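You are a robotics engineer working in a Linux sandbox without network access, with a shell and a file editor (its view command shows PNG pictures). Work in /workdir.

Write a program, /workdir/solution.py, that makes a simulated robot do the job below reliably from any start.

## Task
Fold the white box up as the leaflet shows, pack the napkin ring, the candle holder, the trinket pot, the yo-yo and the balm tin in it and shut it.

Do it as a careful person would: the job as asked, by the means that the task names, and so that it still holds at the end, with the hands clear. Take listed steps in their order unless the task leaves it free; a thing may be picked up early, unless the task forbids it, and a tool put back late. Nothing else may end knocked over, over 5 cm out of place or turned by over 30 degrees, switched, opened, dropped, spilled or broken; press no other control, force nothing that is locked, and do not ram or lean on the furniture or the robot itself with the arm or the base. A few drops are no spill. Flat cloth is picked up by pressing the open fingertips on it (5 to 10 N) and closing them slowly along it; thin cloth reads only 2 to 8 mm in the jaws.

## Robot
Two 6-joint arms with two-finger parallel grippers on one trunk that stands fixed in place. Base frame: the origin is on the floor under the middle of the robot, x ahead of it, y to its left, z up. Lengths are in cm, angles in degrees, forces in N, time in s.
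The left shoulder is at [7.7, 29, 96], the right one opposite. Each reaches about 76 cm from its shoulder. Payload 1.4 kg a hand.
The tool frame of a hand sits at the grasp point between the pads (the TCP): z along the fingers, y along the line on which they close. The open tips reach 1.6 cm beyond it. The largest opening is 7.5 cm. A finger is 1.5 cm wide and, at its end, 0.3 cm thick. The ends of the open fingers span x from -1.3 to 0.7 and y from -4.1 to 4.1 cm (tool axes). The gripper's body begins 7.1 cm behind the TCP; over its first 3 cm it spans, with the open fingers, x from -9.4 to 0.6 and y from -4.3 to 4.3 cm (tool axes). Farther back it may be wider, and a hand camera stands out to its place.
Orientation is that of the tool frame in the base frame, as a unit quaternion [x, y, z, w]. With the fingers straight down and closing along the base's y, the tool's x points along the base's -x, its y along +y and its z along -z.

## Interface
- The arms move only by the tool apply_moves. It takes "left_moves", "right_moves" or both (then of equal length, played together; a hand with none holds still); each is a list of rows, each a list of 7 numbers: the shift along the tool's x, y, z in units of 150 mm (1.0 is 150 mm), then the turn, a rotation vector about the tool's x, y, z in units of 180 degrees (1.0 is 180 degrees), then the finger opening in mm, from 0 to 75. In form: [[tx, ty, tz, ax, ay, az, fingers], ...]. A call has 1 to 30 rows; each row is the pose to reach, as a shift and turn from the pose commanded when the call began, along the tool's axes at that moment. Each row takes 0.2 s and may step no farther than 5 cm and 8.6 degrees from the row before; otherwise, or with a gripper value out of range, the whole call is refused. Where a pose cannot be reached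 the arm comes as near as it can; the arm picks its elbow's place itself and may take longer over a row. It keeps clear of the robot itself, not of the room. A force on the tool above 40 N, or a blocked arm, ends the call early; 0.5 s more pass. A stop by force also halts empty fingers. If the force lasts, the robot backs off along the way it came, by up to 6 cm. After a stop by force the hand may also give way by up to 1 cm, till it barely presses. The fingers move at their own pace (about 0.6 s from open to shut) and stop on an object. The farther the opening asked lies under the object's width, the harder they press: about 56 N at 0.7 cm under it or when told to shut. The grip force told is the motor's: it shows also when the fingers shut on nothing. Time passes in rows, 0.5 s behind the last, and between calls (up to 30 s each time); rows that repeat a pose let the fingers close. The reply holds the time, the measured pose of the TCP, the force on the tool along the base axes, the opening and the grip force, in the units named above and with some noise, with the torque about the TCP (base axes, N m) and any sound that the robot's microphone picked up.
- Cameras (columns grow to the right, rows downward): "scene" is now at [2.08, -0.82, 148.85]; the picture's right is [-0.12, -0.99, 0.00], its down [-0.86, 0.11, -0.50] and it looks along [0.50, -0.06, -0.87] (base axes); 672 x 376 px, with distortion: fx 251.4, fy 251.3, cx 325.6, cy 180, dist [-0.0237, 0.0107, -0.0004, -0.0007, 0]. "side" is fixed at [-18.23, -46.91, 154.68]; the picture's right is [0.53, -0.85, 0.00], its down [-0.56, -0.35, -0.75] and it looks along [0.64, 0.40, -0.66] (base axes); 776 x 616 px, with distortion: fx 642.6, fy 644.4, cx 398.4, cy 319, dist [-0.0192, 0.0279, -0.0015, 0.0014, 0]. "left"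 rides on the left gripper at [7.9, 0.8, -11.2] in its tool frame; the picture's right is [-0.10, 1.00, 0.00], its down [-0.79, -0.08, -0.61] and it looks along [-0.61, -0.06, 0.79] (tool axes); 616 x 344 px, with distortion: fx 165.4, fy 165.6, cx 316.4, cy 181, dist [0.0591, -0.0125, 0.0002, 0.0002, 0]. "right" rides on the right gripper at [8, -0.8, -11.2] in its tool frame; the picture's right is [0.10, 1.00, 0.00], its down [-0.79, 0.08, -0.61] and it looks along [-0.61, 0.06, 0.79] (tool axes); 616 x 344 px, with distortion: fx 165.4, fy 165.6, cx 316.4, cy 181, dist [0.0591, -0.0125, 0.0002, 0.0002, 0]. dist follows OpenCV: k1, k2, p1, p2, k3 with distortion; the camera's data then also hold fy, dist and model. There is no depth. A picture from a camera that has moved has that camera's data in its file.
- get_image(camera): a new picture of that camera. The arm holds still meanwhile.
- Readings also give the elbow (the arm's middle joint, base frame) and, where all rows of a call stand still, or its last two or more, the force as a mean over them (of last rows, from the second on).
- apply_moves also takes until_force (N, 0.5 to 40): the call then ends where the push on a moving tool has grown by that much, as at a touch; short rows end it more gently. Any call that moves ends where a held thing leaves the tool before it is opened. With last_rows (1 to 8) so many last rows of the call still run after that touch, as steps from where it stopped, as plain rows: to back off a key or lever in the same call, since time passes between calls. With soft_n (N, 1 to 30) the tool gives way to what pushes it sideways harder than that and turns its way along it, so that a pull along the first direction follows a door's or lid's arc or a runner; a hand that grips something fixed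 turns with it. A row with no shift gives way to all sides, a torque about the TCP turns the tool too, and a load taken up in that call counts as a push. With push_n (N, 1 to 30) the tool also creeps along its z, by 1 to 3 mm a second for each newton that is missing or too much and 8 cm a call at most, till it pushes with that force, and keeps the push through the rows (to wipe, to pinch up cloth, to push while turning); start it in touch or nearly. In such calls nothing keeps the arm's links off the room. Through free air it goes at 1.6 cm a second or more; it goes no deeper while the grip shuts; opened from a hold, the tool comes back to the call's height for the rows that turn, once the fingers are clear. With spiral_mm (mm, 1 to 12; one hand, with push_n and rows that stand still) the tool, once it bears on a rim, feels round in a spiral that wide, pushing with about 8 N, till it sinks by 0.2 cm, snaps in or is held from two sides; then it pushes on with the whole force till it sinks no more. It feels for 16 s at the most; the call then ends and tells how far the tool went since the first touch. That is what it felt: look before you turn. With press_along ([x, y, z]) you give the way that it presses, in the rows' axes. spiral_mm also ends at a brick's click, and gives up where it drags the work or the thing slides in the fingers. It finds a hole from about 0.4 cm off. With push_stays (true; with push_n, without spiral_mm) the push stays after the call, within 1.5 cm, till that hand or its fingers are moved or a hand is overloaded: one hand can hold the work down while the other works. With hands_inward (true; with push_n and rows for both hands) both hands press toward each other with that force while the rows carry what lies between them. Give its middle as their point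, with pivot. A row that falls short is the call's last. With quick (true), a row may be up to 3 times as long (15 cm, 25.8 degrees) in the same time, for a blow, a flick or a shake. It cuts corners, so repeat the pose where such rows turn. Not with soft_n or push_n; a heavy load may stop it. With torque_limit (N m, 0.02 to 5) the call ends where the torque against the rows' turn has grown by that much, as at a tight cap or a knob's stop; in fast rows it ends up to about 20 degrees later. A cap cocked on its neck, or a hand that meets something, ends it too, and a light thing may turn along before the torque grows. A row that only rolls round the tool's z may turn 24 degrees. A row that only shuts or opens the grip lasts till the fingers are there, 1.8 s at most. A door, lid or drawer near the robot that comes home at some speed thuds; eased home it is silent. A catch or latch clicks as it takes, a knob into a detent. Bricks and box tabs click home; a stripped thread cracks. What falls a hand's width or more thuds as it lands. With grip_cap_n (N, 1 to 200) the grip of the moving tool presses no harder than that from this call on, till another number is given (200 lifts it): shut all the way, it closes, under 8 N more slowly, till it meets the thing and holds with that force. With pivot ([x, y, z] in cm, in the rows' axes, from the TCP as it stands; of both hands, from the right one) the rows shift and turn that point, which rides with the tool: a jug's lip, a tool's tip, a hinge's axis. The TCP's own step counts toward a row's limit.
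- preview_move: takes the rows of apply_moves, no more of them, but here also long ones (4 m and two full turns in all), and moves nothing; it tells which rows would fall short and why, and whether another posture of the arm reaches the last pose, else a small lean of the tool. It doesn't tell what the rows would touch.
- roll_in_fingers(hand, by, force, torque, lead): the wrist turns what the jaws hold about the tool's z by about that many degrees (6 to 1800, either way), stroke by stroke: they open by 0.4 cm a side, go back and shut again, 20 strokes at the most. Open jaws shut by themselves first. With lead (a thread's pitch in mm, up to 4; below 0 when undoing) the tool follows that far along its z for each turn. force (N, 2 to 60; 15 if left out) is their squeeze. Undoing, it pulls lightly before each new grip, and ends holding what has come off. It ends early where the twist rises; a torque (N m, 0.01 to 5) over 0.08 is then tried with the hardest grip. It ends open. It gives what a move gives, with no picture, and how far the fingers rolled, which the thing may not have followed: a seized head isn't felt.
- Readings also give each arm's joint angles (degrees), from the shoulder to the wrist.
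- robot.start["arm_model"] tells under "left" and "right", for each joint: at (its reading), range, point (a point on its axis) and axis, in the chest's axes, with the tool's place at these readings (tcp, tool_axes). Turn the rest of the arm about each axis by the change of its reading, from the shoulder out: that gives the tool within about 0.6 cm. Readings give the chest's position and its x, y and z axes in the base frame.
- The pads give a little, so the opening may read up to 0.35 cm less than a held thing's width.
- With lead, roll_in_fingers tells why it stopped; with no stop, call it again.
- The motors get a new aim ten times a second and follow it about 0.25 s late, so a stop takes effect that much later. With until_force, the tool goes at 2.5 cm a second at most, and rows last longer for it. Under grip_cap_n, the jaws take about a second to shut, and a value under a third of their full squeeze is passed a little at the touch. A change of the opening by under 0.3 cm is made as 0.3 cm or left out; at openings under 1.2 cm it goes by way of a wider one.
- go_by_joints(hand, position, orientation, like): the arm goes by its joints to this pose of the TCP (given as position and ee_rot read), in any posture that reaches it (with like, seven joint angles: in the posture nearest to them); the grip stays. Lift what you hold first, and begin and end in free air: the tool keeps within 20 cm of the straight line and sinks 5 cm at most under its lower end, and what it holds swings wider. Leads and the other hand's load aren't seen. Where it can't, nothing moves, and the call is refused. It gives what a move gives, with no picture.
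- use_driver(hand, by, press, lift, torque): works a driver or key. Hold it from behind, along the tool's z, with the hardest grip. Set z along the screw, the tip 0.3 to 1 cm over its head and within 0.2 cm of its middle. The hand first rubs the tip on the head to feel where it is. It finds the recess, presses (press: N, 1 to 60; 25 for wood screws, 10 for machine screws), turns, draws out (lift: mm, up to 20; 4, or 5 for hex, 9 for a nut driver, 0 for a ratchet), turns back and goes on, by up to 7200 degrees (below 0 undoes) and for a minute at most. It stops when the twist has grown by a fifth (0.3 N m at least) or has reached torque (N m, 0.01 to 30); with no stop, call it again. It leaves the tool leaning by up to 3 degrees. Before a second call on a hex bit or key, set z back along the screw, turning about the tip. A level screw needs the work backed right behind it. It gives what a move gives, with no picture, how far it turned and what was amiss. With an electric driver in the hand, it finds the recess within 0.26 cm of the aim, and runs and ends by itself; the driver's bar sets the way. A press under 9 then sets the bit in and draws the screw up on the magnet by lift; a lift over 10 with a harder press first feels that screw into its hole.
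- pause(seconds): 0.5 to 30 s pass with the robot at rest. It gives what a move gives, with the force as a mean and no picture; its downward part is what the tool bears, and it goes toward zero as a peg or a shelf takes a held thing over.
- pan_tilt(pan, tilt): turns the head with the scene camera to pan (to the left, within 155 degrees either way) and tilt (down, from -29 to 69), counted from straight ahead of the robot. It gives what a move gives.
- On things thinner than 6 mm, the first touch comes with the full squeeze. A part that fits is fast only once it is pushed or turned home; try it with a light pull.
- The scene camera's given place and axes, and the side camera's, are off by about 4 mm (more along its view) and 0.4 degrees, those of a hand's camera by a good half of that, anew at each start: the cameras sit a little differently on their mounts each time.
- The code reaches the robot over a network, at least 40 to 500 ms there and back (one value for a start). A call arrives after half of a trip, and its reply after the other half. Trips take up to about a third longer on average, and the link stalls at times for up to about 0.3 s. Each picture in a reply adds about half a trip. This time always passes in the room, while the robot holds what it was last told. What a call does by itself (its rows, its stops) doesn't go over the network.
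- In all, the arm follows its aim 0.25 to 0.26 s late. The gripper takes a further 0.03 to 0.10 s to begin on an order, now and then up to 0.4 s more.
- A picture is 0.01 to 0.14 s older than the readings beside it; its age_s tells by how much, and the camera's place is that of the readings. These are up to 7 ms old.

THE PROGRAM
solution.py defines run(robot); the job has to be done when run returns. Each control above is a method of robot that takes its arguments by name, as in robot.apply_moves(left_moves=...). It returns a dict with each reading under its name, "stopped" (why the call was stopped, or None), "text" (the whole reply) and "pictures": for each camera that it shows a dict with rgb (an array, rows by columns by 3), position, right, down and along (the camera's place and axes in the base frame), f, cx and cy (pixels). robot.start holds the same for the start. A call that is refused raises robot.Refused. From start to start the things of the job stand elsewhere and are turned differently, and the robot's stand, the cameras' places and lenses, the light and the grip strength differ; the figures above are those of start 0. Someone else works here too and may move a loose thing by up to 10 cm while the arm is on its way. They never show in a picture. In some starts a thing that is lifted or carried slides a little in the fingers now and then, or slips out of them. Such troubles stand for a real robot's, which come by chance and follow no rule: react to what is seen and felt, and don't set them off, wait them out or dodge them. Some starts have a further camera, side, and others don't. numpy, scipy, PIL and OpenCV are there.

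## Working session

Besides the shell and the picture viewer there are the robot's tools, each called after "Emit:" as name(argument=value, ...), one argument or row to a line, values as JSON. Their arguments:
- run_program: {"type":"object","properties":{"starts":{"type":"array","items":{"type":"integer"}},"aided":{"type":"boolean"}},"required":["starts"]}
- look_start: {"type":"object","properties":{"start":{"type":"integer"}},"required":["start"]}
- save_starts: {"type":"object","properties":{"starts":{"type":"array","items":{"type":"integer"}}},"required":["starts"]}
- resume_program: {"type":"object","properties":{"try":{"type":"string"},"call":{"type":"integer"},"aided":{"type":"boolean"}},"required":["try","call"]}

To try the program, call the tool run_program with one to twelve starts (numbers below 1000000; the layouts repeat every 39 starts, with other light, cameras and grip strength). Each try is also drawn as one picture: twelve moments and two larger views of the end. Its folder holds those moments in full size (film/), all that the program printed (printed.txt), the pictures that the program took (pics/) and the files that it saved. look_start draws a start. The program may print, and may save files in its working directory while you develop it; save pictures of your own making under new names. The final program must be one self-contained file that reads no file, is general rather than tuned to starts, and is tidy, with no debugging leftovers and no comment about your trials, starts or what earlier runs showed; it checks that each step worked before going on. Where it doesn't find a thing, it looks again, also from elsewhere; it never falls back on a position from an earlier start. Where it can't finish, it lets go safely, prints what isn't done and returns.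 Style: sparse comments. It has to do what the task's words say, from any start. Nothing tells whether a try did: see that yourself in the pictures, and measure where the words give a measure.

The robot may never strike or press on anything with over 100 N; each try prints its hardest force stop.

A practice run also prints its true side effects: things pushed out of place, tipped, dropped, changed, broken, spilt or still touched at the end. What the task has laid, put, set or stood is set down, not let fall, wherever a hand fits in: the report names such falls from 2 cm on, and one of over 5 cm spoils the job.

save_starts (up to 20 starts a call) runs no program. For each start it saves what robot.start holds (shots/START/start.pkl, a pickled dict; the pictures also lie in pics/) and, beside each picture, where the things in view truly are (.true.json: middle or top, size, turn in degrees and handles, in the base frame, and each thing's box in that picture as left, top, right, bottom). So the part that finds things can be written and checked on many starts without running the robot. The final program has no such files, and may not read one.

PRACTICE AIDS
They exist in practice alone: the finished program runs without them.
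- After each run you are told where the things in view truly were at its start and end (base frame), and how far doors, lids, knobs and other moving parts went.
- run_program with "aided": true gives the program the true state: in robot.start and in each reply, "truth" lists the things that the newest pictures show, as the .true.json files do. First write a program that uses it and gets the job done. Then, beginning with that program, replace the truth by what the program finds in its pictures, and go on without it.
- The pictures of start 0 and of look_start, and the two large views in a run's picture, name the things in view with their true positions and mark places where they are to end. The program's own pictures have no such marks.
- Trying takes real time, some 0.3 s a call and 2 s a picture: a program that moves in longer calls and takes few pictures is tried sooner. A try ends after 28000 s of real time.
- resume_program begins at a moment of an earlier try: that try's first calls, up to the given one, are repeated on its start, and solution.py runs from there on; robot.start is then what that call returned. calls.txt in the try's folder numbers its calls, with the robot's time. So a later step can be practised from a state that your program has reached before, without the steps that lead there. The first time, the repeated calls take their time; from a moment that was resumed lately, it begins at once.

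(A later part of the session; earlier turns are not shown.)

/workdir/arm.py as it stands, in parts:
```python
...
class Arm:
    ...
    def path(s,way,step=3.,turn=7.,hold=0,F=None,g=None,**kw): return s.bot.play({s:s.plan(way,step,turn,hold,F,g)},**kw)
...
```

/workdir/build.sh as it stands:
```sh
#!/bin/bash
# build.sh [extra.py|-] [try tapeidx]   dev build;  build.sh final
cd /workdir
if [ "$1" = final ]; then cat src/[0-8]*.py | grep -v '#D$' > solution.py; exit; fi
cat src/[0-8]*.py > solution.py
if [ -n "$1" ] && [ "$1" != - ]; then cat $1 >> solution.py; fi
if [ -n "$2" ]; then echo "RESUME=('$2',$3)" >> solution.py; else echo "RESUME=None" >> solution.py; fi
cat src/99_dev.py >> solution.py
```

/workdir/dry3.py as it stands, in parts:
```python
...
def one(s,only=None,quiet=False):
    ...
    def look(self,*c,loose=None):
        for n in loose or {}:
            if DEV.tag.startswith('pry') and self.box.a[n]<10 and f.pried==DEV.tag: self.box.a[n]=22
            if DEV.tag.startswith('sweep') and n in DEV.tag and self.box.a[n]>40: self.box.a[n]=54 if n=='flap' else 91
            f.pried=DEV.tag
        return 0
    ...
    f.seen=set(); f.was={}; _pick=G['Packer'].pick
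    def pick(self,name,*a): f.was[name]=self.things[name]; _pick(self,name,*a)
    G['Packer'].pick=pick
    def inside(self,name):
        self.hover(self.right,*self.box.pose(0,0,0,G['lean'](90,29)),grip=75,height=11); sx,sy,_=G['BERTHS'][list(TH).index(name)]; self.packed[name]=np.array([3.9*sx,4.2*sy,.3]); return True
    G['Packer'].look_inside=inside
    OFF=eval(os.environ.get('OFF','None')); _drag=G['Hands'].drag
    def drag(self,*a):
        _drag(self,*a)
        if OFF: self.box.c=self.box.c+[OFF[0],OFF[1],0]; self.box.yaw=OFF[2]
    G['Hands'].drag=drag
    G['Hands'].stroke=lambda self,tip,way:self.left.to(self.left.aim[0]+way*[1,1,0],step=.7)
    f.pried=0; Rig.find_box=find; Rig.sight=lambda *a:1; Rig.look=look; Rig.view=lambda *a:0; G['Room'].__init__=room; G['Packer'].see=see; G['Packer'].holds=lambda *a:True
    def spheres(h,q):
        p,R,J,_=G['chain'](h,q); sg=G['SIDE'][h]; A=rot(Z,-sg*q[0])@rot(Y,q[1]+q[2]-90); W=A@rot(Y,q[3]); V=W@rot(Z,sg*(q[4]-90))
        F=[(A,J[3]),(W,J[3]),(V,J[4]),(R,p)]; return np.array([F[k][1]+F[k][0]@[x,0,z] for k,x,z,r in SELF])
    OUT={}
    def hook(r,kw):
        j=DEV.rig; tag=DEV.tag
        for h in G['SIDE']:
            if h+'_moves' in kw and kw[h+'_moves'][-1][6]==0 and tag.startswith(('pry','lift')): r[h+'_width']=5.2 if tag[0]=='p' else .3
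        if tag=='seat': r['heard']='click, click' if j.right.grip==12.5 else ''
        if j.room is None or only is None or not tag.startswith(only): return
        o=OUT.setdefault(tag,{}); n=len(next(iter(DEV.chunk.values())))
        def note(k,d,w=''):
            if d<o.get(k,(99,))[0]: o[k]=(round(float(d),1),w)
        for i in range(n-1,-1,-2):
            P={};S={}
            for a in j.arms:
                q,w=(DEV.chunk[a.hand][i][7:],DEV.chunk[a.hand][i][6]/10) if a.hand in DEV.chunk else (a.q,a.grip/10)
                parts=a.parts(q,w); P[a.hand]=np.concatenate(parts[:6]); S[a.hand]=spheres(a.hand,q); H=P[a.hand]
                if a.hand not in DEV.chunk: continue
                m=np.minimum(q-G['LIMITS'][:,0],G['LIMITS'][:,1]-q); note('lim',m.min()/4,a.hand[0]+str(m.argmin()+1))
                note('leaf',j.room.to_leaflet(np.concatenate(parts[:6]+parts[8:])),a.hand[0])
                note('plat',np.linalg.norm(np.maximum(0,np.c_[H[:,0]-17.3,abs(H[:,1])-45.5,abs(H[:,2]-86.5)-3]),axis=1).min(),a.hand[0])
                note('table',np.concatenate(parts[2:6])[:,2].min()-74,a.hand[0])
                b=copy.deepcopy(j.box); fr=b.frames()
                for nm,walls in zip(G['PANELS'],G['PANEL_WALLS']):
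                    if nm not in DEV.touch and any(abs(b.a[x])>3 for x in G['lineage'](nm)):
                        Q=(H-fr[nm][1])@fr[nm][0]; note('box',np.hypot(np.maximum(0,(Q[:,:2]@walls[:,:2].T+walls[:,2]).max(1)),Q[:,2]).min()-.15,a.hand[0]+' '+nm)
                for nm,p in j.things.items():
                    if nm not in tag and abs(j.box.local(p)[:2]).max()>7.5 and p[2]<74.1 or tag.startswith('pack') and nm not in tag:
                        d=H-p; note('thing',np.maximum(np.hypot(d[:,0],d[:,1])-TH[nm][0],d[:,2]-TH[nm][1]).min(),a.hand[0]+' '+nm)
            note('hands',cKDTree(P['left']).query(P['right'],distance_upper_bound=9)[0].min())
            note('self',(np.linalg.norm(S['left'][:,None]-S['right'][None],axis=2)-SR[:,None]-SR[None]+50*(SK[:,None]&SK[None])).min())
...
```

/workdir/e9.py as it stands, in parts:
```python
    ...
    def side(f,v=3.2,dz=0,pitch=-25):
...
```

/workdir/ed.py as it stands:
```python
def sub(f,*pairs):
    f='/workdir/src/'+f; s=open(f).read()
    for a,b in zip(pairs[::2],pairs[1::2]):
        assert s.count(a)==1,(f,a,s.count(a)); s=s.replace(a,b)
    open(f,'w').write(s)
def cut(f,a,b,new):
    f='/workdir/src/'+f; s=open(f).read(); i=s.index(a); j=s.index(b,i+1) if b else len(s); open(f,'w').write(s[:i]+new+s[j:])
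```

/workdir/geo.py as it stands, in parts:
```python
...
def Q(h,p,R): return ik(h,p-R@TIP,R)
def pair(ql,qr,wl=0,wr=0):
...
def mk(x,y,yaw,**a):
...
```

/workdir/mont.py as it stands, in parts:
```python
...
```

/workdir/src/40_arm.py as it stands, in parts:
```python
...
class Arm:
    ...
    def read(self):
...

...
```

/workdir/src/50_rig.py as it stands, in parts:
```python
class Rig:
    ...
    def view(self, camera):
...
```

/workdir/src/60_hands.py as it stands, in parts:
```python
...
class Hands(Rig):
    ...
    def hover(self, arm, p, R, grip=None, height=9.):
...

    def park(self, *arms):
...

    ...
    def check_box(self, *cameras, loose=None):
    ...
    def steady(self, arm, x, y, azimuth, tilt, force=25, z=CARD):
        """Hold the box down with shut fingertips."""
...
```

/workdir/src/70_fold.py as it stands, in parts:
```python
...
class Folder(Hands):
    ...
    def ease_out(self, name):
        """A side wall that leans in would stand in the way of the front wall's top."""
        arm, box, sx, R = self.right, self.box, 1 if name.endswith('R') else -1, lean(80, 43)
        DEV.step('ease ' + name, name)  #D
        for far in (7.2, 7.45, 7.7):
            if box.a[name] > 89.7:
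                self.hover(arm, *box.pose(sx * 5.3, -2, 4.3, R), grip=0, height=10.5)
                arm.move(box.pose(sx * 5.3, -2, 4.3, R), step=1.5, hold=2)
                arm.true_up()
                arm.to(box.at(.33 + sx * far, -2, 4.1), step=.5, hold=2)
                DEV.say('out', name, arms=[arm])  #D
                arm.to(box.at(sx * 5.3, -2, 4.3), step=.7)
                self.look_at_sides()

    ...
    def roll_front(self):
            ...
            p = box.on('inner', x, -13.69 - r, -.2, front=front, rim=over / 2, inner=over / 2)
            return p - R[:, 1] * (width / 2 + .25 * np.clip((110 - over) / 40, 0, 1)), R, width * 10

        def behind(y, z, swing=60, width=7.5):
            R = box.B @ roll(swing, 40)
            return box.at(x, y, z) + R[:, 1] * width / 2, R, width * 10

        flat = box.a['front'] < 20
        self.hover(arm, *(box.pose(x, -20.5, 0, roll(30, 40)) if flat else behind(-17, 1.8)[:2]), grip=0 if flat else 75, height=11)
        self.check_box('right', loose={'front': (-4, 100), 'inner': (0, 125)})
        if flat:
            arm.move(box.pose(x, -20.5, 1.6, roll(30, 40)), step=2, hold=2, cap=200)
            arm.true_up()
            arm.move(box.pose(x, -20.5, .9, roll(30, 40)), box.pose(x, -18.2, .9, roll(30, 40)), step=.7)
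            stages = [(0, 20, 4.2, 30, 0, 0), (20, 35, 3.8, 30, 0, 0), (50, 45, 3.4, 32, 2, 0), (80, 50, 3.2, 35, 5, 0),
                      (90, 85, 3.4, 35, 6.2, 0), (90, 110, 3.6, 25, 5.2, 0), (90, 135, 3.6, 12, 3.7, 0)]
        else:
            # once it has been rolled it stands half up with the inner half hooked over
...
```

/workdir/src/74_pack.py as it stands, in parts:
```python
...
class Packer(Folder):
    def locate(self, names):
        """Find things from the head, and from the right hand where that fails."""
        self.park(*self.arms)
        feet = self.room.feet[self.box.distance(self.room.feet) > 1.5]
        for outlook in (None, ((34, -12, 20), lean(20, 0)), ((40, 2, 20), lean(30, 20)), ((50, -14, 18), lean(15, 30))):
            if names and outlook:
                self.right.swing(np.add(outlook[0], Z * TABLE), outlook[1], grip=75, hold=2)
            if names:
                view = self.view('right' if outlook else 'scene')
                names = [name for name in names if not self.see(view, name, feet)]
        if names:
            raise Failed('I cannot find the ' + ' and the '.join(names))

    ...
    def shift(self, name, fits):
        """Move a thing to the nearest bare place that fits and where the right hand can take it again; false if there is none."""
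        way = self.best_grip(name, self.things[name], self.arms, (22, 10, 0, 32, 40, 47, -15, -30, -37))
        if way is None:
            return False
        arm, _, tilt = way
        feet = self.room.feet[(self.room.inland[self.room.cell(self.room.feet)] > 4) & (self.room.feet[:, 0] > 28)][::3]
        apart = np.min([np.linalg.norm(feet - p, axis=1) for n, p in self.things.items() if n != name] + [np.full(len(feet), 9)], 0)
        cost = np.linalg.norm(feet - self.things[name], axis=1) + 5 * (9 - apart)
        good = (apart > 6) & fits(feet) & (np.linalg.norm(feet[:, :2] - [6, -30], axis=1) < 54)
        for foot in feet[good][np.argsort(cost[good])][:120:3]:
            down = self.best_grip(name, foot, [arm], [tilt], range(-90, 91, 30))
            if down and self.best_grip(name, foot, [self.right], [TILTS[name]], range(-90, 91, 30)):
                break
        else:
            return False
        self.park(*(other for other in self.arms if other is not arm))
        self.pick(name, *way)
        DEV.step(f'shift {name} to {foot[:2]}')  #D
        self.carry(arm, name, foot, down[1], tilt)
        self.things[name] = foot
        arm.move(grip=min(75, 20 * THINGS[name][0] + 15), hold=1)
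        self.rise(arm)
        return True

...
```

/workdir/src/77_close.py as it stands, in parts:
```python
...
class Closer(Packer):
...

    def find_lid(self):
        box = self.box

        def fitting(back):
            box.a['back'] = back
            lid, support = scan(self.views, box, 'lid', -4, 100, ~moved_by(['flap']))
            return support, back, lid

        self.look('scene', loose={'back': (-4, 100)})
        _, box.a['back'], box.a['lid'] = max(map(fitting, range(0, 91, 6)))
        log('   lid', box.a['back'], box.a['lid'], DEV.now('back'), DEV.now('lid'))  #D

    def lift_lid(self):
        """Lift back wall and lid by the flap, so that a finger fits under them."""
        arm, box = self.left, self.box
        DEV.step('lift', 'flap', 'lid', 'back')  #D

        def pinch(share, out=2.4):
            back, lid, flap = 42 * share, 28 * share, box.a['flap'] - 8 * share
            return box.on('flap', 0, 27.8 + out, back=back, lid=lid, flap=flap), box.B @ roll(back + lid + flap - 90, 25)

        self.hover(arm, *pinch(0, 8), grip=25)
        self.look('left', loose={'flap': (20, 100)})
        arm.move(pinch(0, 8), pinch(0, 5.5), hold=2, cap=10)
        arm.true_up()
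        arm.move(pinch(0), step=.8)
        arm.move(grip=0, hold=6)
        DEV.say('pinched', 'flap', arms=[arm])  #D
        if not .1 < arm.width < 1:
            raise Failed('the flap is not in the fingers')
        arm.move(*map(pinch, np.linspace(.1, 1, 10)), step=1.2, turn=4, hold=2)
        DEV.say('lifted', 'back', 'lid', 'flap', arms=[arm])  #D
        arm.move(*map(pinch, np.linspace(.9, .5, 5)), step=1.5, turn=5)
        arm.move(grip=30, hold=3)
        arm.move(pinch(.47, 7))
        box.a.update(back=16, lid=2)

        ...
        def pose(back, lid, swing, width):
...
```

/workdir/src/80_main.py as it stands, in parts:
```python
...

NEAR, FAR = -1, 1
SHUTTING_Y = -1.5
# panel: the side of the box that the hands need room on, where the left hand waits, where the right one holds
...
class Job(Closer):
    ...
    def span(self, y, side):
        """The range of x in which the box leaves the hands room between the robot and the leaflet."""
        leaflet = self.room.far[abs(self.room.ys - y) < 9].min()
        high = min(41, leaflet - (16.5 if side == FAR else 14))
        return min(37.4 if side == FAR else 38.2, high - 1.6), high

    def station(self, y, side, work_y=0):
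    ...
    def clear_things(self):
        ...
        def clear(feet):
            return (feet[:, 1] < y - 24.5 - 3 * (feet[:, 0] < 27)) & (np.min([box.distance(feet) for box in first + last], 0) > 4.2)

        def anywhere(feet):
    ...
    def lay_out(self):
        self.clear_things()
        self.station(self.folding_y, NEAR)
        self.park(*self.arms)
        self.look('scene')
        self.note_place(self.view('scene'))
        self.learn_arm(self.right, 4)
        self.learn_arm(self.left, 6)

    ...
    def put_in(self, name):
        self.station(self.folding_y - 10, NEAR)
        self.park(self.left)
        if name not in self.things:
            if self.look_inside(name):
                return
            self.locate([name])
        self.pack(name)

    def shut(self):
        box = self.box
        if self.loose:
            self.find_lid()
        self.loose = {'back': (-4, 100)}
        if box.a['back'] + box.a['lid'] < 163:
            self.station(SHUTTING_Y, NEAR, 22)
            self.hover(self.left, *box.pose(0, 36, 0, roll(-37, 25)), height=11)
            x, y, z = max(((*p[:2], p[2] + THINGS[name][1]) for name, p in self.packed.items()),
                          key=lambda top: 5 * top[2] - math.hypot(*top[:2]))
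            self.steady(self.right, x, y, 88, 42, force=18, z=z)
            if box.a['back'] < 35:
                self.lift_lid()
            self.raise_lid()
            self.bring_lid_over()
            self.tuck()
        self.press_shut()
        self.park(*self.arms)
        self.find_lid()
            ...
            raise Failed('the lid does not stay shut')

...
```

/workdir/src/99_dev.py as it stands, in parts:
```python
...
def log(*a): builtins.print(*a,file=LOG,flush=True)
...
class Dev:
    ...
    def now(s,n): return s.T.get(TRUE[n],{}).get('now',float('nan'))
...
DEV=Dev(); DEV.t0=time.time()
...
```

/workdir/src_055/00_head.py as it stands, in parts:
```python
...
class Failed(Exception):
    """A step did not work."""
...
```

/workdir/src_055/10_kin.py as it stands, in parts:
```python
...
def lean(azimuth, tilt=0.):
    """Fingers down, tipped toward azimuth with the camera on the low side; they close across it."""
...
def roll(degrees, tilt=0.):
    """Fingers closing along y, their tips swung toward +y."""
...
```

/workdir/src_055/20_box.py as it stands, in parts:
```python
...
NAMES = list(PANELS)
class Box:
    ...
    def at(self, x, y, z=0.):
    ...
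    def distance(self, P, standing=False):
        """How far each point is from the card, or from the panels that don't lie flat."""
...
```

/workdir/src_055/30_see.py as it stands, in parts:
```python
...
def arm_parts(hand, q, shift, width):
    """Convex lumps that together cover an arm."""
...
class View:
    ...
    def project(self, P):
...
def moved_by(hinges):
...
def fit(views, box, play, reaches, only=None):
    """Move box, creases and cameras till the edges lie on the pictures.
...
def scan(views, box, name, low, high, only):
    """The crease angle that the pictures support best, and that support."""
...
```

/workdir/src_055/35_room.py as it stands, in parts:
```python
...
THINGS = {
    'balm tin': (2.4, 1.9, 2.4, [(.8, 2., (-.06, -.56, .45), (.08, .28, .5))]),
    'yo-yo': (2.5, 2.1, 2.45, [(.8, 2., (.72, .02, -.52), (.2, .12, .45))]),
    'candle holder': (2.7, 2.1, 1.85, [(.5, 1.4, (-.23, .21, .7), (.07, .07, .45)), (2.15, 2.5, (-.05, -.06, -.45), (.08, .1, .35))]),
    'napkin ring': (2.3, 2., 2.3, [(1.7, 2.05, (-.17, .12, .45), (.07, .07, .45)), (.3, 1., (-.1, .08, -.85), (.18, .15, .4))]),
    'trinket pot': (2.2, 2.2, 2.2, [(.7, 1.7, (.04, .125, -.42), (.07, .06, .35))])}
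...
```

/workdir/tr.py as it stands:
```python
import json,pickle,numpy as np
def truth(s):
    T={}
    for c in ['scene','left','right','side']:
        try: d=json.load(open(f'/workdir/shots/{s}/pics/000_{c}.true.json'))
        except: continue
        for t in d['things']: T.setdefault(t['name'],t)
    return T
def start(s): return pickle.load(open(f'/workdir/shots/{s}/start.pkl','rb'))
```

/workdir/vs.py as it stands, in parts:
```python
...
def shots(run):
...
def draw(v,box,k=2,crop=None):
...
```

```bash
cd /workdir && cat > /tmp/t1.py <<'EOF'
import sys; sys.path.insert(0,'/workdir')
from vs import *
import time
V=[v for v in shots('055_start12') if v.cam=='scene'][-4:]
for v in V:
    box=v.box; T=v.s['T']; t=time.time()
    fit([v],box,np.r_[1,1,2,np.full(14,.2)],[8,5,3,2],~moved_by(['back']))
    def fitting(back):
        box.a['back']=back
        lid,s=scan([v],box,'lid',-4,100,~moved_by(['flap'])); return round(s,1),back,lid
    r=sorted(map(fitting,range(0,91,6)))[::-1]
    print(v.s['tag'],r[:4],r[-1],T['back wall']['now'],T['lid']['now'],round(time.time()-t,1))
EOF
python3 /tmp/t1.py; grep -n "ease\|open" runs/055_start12/log.txt | head -5 | cut -c1-80; tail -5 runs/055_start12/log.txt | cut -c1-150; grep -o '.\{60\}at the end' runs/055_start12/*.txt | head
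```

```text
tow 39.0 -1.5 [(np.float64(109.5), 0, np.float64(0.0)), (np.float64(90.8), 6, np.float64(-4.0)), (np.float64(49.8), 12, np.float64(-4.0)), (np.float64(40.8), 18, np.float64(88.0))] (np.float64(22.6), 90, np.float64(12.0)) 0.0 -0.0 3.7
tow 39.0 -1.5 [(np.float64(128.7), 0, np.float64(-2.0)), (np.float64(104.9), 6, np.float64(-4.0)), (np.float64(67.9), 12, np.float64(-4.0)), (np.float64(59.9), 18, np.float64(80.0))] (np.float64(36.4), 84, np.float64(10.0)) 0.0 -0.0 3.6
over [(np.float64(52.8), 90, np.float64(44.0)), (np.float64(51.7), 84, np.float64(16.0)), (np.float64(39.9), 78, np.float64(62.0)), (np.float64(37.9), 72, np.float64(72.0))] (np.float64(25.4), 0, np.float64(62.0)) 90.5 55.6 3.7
press [(np.float64(118.6), 84, np.float64(14.0)), (np.float64(112.1), 90, np.float64(100.0)), (np.float64(84.2), 78, np.float64(20.0)), (np.float64(76.2), 42, np.float64(52.0))] (np.float64(73.3), 66, np.float64(28.0)) 87.6 92.7 3.7
294:     ease front 90.5 rim 88.6 inner 91.9 | l [ 5.14 -6.97  4.8 ] e[-0.46  0.
295:     open front 89.4 rim 87.3 inner 91.8 | l [ 6.76  4.28 10.7 ] e[-0.24  0.
== press #711 t=1149 real=1589
     pressed back 87.6 lid 92.6 flap 87.1 | l [-0.12  5.49  4.68] e[-0.12 -0.12 -0.28] F[-1.9, 1.5, 1.5] w5.31 0.0 | r [-0.21 -5.31  5.27] e[-0.21 -0.
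     scan lid 70 support 44
   #720 look s 0.89/108 moved 0.62 [39.72 -1.77] -2.6 err [0.22 0.53] 1.4 | lid 70 (92.7)
END real 1609 cpu 27
```

```bash
cd /workdir && python3 - <<'EOF'
s=open('dry3.py').read()
s=s.replace("        if tag=='seat':","        if tag=='front' and kw['right_moves'][-1][6]==0: r['right_width']=1.2\n        if tag=='seat':")
s=s.replace("    f.pried=0;","    G['Closer'].find_lid=lambda *a:0\n    f.pried=0;")
s=s.replace("    def pick(self,name,*a): f.was[name]=self.things[name]; _pick(self,name,*a)","    def pick(self,name,*a): f.was[name]=self.things[name]; _pick(self,name,*a)\n    _shift=G['Packer'].shift\n    def shift(self,name,*a):\n        r=_shift(self,name,*a); f.was[name]=self.things[name]; return r\n    G['Packer'].shift=shift")
s=s.replace("            f.pried=DEV.tag","            if DEV.tag.startswith('ease') and n in DEV.tag: self.box.a[n]=86\n            f.pried=DEV.tag")
open('dry3.py','w').write(s)
EOF
./build.sh; ONLY=ease,front,pick,shift,steady python3 dry3.py 15 21 2>&1 | tail -40; grep '== pick\|== shift' /tmp/dry/log.txt | cut -c1-60
```

```text
  shift candle holder to [ 28.5 -25. ] thing -0.8(r balm tin)
  shift napkin ring to [ 29.  -10.5] lim 1.0(r4) thing 0.4(r yo-yo)
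  steady right 4 -2      box 1.2(r inner)
  steady right -3 -2     box 1.0(r side L)
  steady left 0 3.7      box 0.7(l back ear L)
  ease side R            hands 0.6()
  ease side L            hands 0.7()
  front                  plat 0.0(r) thing 0.6(r yo-yo)
  pick balm tin right 21 33 plat 1.3(r)
  steady right -4 16.5   plat 1.1(r) box 1.0(r side L)
  steady right 0.0 0.0   box 1.0(r side L)
15 dry ok, t= 1182 shifts 3 drags 9
  pick candle holder right -4 -37 thing 0.5(r napkin ring)
  shift candle holder to [28.5 -8.5] lim 0.0(r4) plat 1.4(r)
  steady right 4 -2      box 1.2(r inner)
  steady right -3 -2     box 1.0(r side L)
  steady right 0 -5.5    box 1.0(r side L)
  steady left 0 3.7      box 0.7(l back ear L)
  ease side R            hands 0.6()
  ease side L            hands 0.7()
  front                  plat 1.4(r)
  pick balm tin right 32 33 thing 1.2(r candle holder)
  steady right -4 16.5   box 1.0(r side L)
  steady right 0.0 0.0   box 1.0(r side L)
21 dry ok, t= 1007 shifts 4 drags 2   FAILED Failed('I cannot get the trinket pot out of the way')
== pick napkin ring right -20 -37 #9 t=25 real=1
== shift napkin ring to [ 28.5 -16. ] #13 t=34 real=1
== pick balm tin right 37 22 #20 t=46 real=1
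== shift balm tin to [ 37. -11.] #24 t=55 real=1
== pick candle holder right -4 -37 #31 t=66 real=1
== shift candle holder to [28.5 -8.5] #35 t=75 real=1
== pick trinket pot right 5 -37 #48 t=100 real=3
== shift trinket pot to [ 37. -20.] #52 t=111 real=3
== pick balm tin right 32 33 #283 t=588 real=5
== pick yo-yo right 24 33 #296 t=614 real=5
== pick candle holder right 59 21 #309 t=642 real=5
== pick napkin ring right 62 21 #322 t=668 real=5
== pick trinket pot right 18 27 #335 t=695 real=5
```

```bash
cd /workdir && cat > /tmp/t1.py <<'EOF'
import sys; sys.path.insert(0,'/workdir')
from vs import *
V=shots('055_start12')
v=V[-1]; box=v.box; box.a.update(back=88,lid=92)
fit([v],box,np.r_[1,1,2,np.full(14,.2)],[8,5,3,2])
a=draw(v,box,5,(500,450)); raw=cv2.resize(v.rgb.astype(np.uint8),None,fx=5,fy=5,interpolation=cv2.INTER_CUBIC)
c=(v.project(box.at(0,6))[0]*5).astype(int); b=raw[c[1]-225:c[1]+225,c[0]-250:c[0]+250]
cv2.imwrite('/workdir/v/a.png',np.hstack([a,b])[...,::-1])
EOF
python3 /tmp/t1.py
```

```text
(no output)
```

View /workdir/v/a.png

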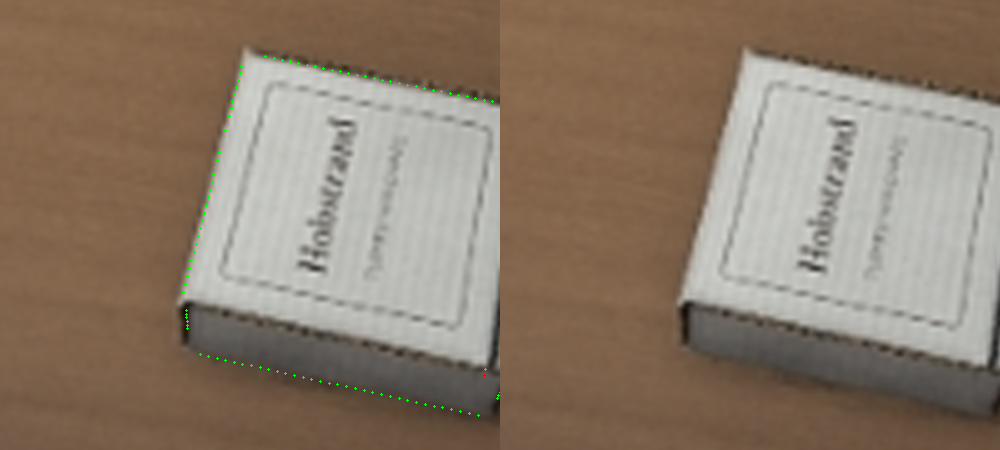

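```bash
cd /workdir && cat > /tmp/t1.py <<'EOF'
import sys; sys.path.insert(0,'/workdir')
from vs import *
import time
A=shots('055_start12')
V=[v for v in A if v.cam=='scene'][-4:]
for v in V[1:]:
    T=v.s['T']; t=time.time(); r=[]
    for back,lid in ((0,0),(16,2),(40,8),(55,20),(65,35),(78,45),(90,58),(90,74),(90,90)):
        box=copy.deepcopy(v.box); box.a.update(back=back,lid=lid)
        share,count,_=fit([copy.copy(v)],box,np.r_[1,1,2,[4 if n in('back','lid','flap') else 1 for n in NAMES[1:]]],[8,5,3,2,2])
        r.append((round(count*(3-2/share)),back,lid,round(float(share),2),int(count),round(box.a['back']),round(box.a['lid'])))
    print(v.s['tag'],sorted(r)[::-1][:4],T['back wall']['now'],T['lid']['now'],round(time.time()-t,1))
EOF
python3 /tmp/t1.py
```

```text
tow 39.0 -1.5 [(251, 0, 0, 0.99, 255, 0, 0), (250, 16, 2, 0.99, 254, 3, -3), (-69, 90, 58, 0.43, 41, 94, 58), (-82, 65, 35, 0.53, 108, 67, 37)] 0.0 -0.0 0.4
over [(113, 90, 58, 0.97, 121, 90, 57), (50, 90, 74, 0.81, 94, 89, 74), (8, 90, 90, 0.69, 70, 90, 87), (-19, 78, 45, 0.63, 101, 85, 38)] 90.5 55.6 0.4
press [(107, 90, 74, 0.93, 125, 87, 72), (102, 90, 58, 0.9, 132, 87, 58), (89, 90, 90, 0.9, 115, 87, 90), (82, 78, 45, 0.83, 140, 86, 45)] 87.6 92.7 0.4
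```

```bash
cd /workdir && python3 - <<'EOF'
from ed import *
cut('77_close.py','    def find_lid(self):','    def lift_lid','''    def find_lid(self):
        """From above a lid ajar looks shut, so the right hand looks along it as well."""
        def fitting(angles):
            box = copy.deepcopy(self.box)
            box.a['back'], box.a['lid'] = angles
            play = np.r_[1, 1, 2, [4 if name in ('back', 'lid', 'flap') else 1 for name in NAMES[1:]]]
            share, count, _ = fit([copy.copy(view) for view in views], box, play, [8, 5, 3, 2, 2])
            log('     lid', angles, round(share, 2), count, round(box.a['back']), round(box.a['lid']))  #D
            return count * (3 - 2 / max(share, .1)), box.a['back'], box.a['lid']

        self.park(self.left)
        self.hover(self.right, *self.box.pose(0, -15, 0, lean(82, 40)), grip=75)
        views = [self.view('scene'), self.view('right')]
        states = (0, 0), (16, 2), (40, 8), (55, 20), (65, 35), (78, 45), (90, 58), (90, 70), (90, 81), (90, 90)
        _, self.box.a['back'], self.box.a['lid'] = max(map(fitting, states))
        log('   lid', self.box.a['back'], self.box.a['lid'], DEV.now('back'), DEV.now('lid'))  #D

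''')
cut('80_main.py',"            x, y, z = max(","            if box.a['back'] < 35",'''            if box.a['back'] + box.a['lid'] < 112:
                x, y, z = max(((*p[:2], p[2] + THINGS[name][1]) for name, p in self.packed.items()),
                              key=lambda top: 5 * top[2] - math.hypot(*top[:2]))
                self.steady(self.right, x, y, 88, 42, force=18, z=z)
''')
sub('80_main.py',"""        self.park(*self.arms)
        self.find_lid()
        if box.a['back'] < 82 or box.a['back'] + box.a['lid'] < 175:
            raise Failed('the lid does not stay shut')
""","""        self.find_lid()
        if box.a['back'] < 82 or box.a['back'] + box.a['lid'] < 174:
            raise Failed('the lid does not stay shut')
        self.park(self.right)
""")
sub('74_pack.py',"[:120:3]","[:240:4]")
EOF
cat > /tmp/g2.py <<'EOF'
import sys; sys.path.insert(0,'/workdir')
from geo import *
b=mk(39,18,0)
ql=Q('left',*b.pose(0,3.7,.66,lean(-88,31)))
for x,y,z,w in ((5.3,-2,4.3,0),(7.6,-2,4.1,0),(-7,-2,4.1,0),(5.3,-2,10.5,7.5),(5.3,-2,10.5,0),(0,-2,10.5,0),(0,-2,10.5,7.5),(0,-4,10.5,0),(0,-9,11,7.5)):
    qr=Q('right',*b.pose(x,y,z,lean(80,43)))
    print(x,y,z,w,np.round(pair(ql,qr,0,w),1))
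for bx in (37.5,39):
  b=mk(bx,18,0)
  for z in (1,5,9,11):
    for R,p,w in ((roll(30,40),b.at(-2.3,-20.5,z),0),(roll(60,40),b.at(-2.3,-17,z+1)+roll(60,40)[:,1]*3.75,7.5),(lean(85,40),b.at(0,-9,z),7.5)):
        H=np.concatenate(arm_parts('right',Q('right',p,R),0,w)[:6]); print(bx,z,np.linalg.norm(np.maximum(0,np.c_[H[:,0]-17.3,abs(H[:,1])-45.5,abs(H[:,2]-86.5)-3]),axis=1).min().round(1),end=' | ')
    print()
EOF
python3 /tmp/g2.py
```

```text
5.3 -2 4.3 0 [5.  0.8]
7.6 -2 4.1 0 [5. 1.]
-7 -2 4.1 0 [6.3 0.9]
5.3 -2 10.5 7.5 [3.7 1. ]
5.3 -2 10.5 0 [3.7 1.4]
0 -2 10.5 0 [3.3 1. ]
0 -2 10.5 7.5 [3.3 0.4]
0 -4 10.5 0 [5.3 2.9]
0 -9 11 7.5 [10.1  7.2]
37.5 1 3.3 | 37.5 1 0.8 | 37.5 1 13.3 | 
37.5 5 0.2 | 37.5 5 0.2 | 37.5 5 13.1 | 
37.5 9 0.2 | 37.5 9 0.2 | 37.5 9 13.1 | 
37.5 11 0.2 | 37.5 11 0.2 | 37.5 11 13.2 | 
39 1 3.9 | 39 1 1.9 | 39 1 14.8 | 
39 5 1.7 | 39 5 1.7 | 39 5 14.6 | 
39 9 1.7 | 39 9 1.7 | 39 9 14.6 | 
39 11 1.7 | 39 11 1.7 | 39 11 14.7 | 
```

```bash
cd /workdir && python3 - <<'EOF'
from ed import *
s=open('src/70_fold.py').read()
s=s.replace("sx * 5.3, -2, 4.3","sx * 5.3, -3.2, 4.3").replace("sx * far, -2, 4.1","sx * far, -3.2, 4.1")
open('src/70_fold.py','w').write(s)
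sub('70_fold.py',"grip=0 if flat else 75, height=11)","grip=0 if flat else 75)",
"""        self.check_box('right', loose={'front'""","""        self.check_box('right', loose={'front'""",
"""        self.hover(arm, *(box.pose(x, -20.5""","""        self.hover(arm, *(box.pose(x, -20.5""")
EOF
./build.sh; ONLY=ease,front,press python3 dry3.py 15 21 36 12 2>&1 | tail -40
```

```text
  ease side R            hands 1.3()
  front                  plat 0.0(r) thing 0.6(r yo-yo)
  press                  box 0.8(l back ear R)
15 dry ok, t= 1179 shifts 3 drags 9
  ease side R            hands 1.3()
  front                  plat 1.4(r)
  press                  box 0.8(l back ear R)
21 dry ok, t= 1003 shifts 4 drags 2   FAILED Failed('I cannot get the trinket pot out of the way')
  ease side R            hands 1.3()
  front                  thing 0.7(r trinket pot)
  press                  box 0.8(l back ear R)
36 dry ok, t= 959 shifts 3 drags 1
  ease side R            hands 1.3()
  press                  box 0.8(l back ear R)
12 dry ok, t= 967 shifts 3 drags 1
```

```bash
cd /workdir && python3 - <<'EOF'
from ed import *
sub('80_main.py',"NEAR, FAR = -1, 1\n","# for work at the box's near side, far side and front: its least x, and its least distance from the leaflet\nNEAR, FAR, FRONT = (38.2, 14), (37.4, 16.5), (38.2, 12.5)\n",
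"""        high = min(41, leaflet - (16.5 if side == FAR else 14))
        return min(37.4 if side == FAR else 38.2, high - 1.6), high
""","""        high = min(41, leaflet - side[1])
        return min(side[0], high - 1.6), high
""","""            self.station(self.folding_y, NEAR)
            self.hover(self.right, *self.box.pose(0, -16""","""            self.station(self.folding_y, FRONT)
            self.hover(self.right, *self.box.pose(0, -16""",
"self.station(self.folding_y - 10, NEAR)","self.station(self.folding_y - 10, FRONT)")
EOF
./build.sh; ONLY=ease,front,seat,pack,tow,drag python3 dry3.py 15 32 2 2>&1 | tail -40; D=1 python3 dry3.py 15; grep '== drag\|== tow' /tmp/dry1/log.txt | cut -c1-40
```

```text
  drag 37.1 18.0         box -0.0(l back ear R)
  drag 34.6 18.0         box -0.1(l back ear L)
  drag 38.6 18.0         box 0.3(l back ear R)
  ease side R            hands 1.3()
  front                  plat 1.3(r) thing 0.3(r yo-yo)
  seat                   plat 1.2(r) box 0.5(l back ear R)
  pack balm tin          plat 1.3(r) box 0.3(r side R)
  pack yo-yo             box 0.3(r side L)
  pack candle holder     box 0.5(r side R)
  pack napkin ring       box 0.3(r rim)
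  tow 37.6 -1.5          plat 0.0(r) box 1.0(r side L)
  tow 35.1 -1.5          plat 0.0(r) box 1.1(r side L)
15 dry ok, t= 1179 shifts 3 drags 9
  ease side R            hands 1.3()
  front                  thing -0.1(r balm tin)
  seat                   box 0.5(l back ear R)
  pack balm tin          box 0.3(r side R)
  pack yo-yo             box 0.3(r side L)
  pack candle holder     box 0.5(r side R)
  pack napkin ring       box 0.3(r rim)
32 dry ok, t= 926 shifts 2 drags 1
  ease side R            hands 1.3()
  front                  thing 1.1(r napkin ring)
  seat                   box 0.5(l back ear R)
  pack balm tin          box 0.3(r side R)
  pack yo-yo             box 0.3(r side L)
  pack candle holder     box 0.5(r side R)
  pack napkin ring       box 0.3(r rim)
2 dry ok, t= 946 shifts 3 drags 1
15 dry ok, t= 1179 shifts 3 drags 9
== drag 37.1 18.0 #42 t=90 real=1
== drag 34.6 18.0 #77 t=177 real=1
== drag 37.1 18.0 #95 t=212 real=1
== drag 34.6 18.0 #132 t=286 real=2
== drag 37.1 18.0 #162 t=347 real=2
== drag 34.6 18.0 #187 t=404 real=2
== drag 37.1 18.0 #212 t=461 real=2
== drag 34.6 18.0 #237 t=512 real=2
== drag 38.6 18.0 #256 t=552 real=2
== tow 37.8 8.0 #306 t=651 real=3
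== tow 37.6 -1.5 #377 t=798 real=3
== tow 35.1 -1.5 #396 t=838 real=3
== tow 37.6 -1.5 #417 t=882 real=3
== tow 35.1 -1.5 #457 t=965 real=4
== tow 37.6 -1.5 #486 t=1022 real=4
```

```bash
cd /workdir && python3 - <<'EOF'
from ed import *
sub('80_main.py',"""            return (feet[:, 1] < y - 24.5 - 3 * (feet[:, 0] < 27)) & (np.min([box.distance(feet) for box in first + last], 0) > 4.2)
""","""            aside = feet[:, 1] < y - np.interp(feet[:, 0], [26, 28, 39, 42], [27.5, 26.2, 26.2, 24.5])
            return aside & (np.min([box.distance(feet) for box in first + last], 0) > 4.2)
""")
EOF
./build.sh; (D=1 python3 dry3.py $(seq 0 19) & D=2 python3 dry3.py $(seq 20 38); wait) 2>&1 | awk '/FAILED|Stopped|Trace|Error/{print; next} {printf "%s:%s ", $1,$7}'; cp -r src src_065
```

```text
20:1 21 dry ok, t= 1003 shifts 4 drags 2   FAILED Failed('I cannot get the trinket pot out of the way')
22:1 23:2 24:3 25:2 26:3 27:1 28:1 29:2 30:3 31:0 32:3 33:2 34:3 35:2 36:3 37:1 38:1 0:2 1:1 2:3 3:0 4:2 5:3 6:0 7:2 8:0 9:3 10:3 11:1 12:3 13:3 14:2 15:3 16:0 17:1 18:0 19:1 
```

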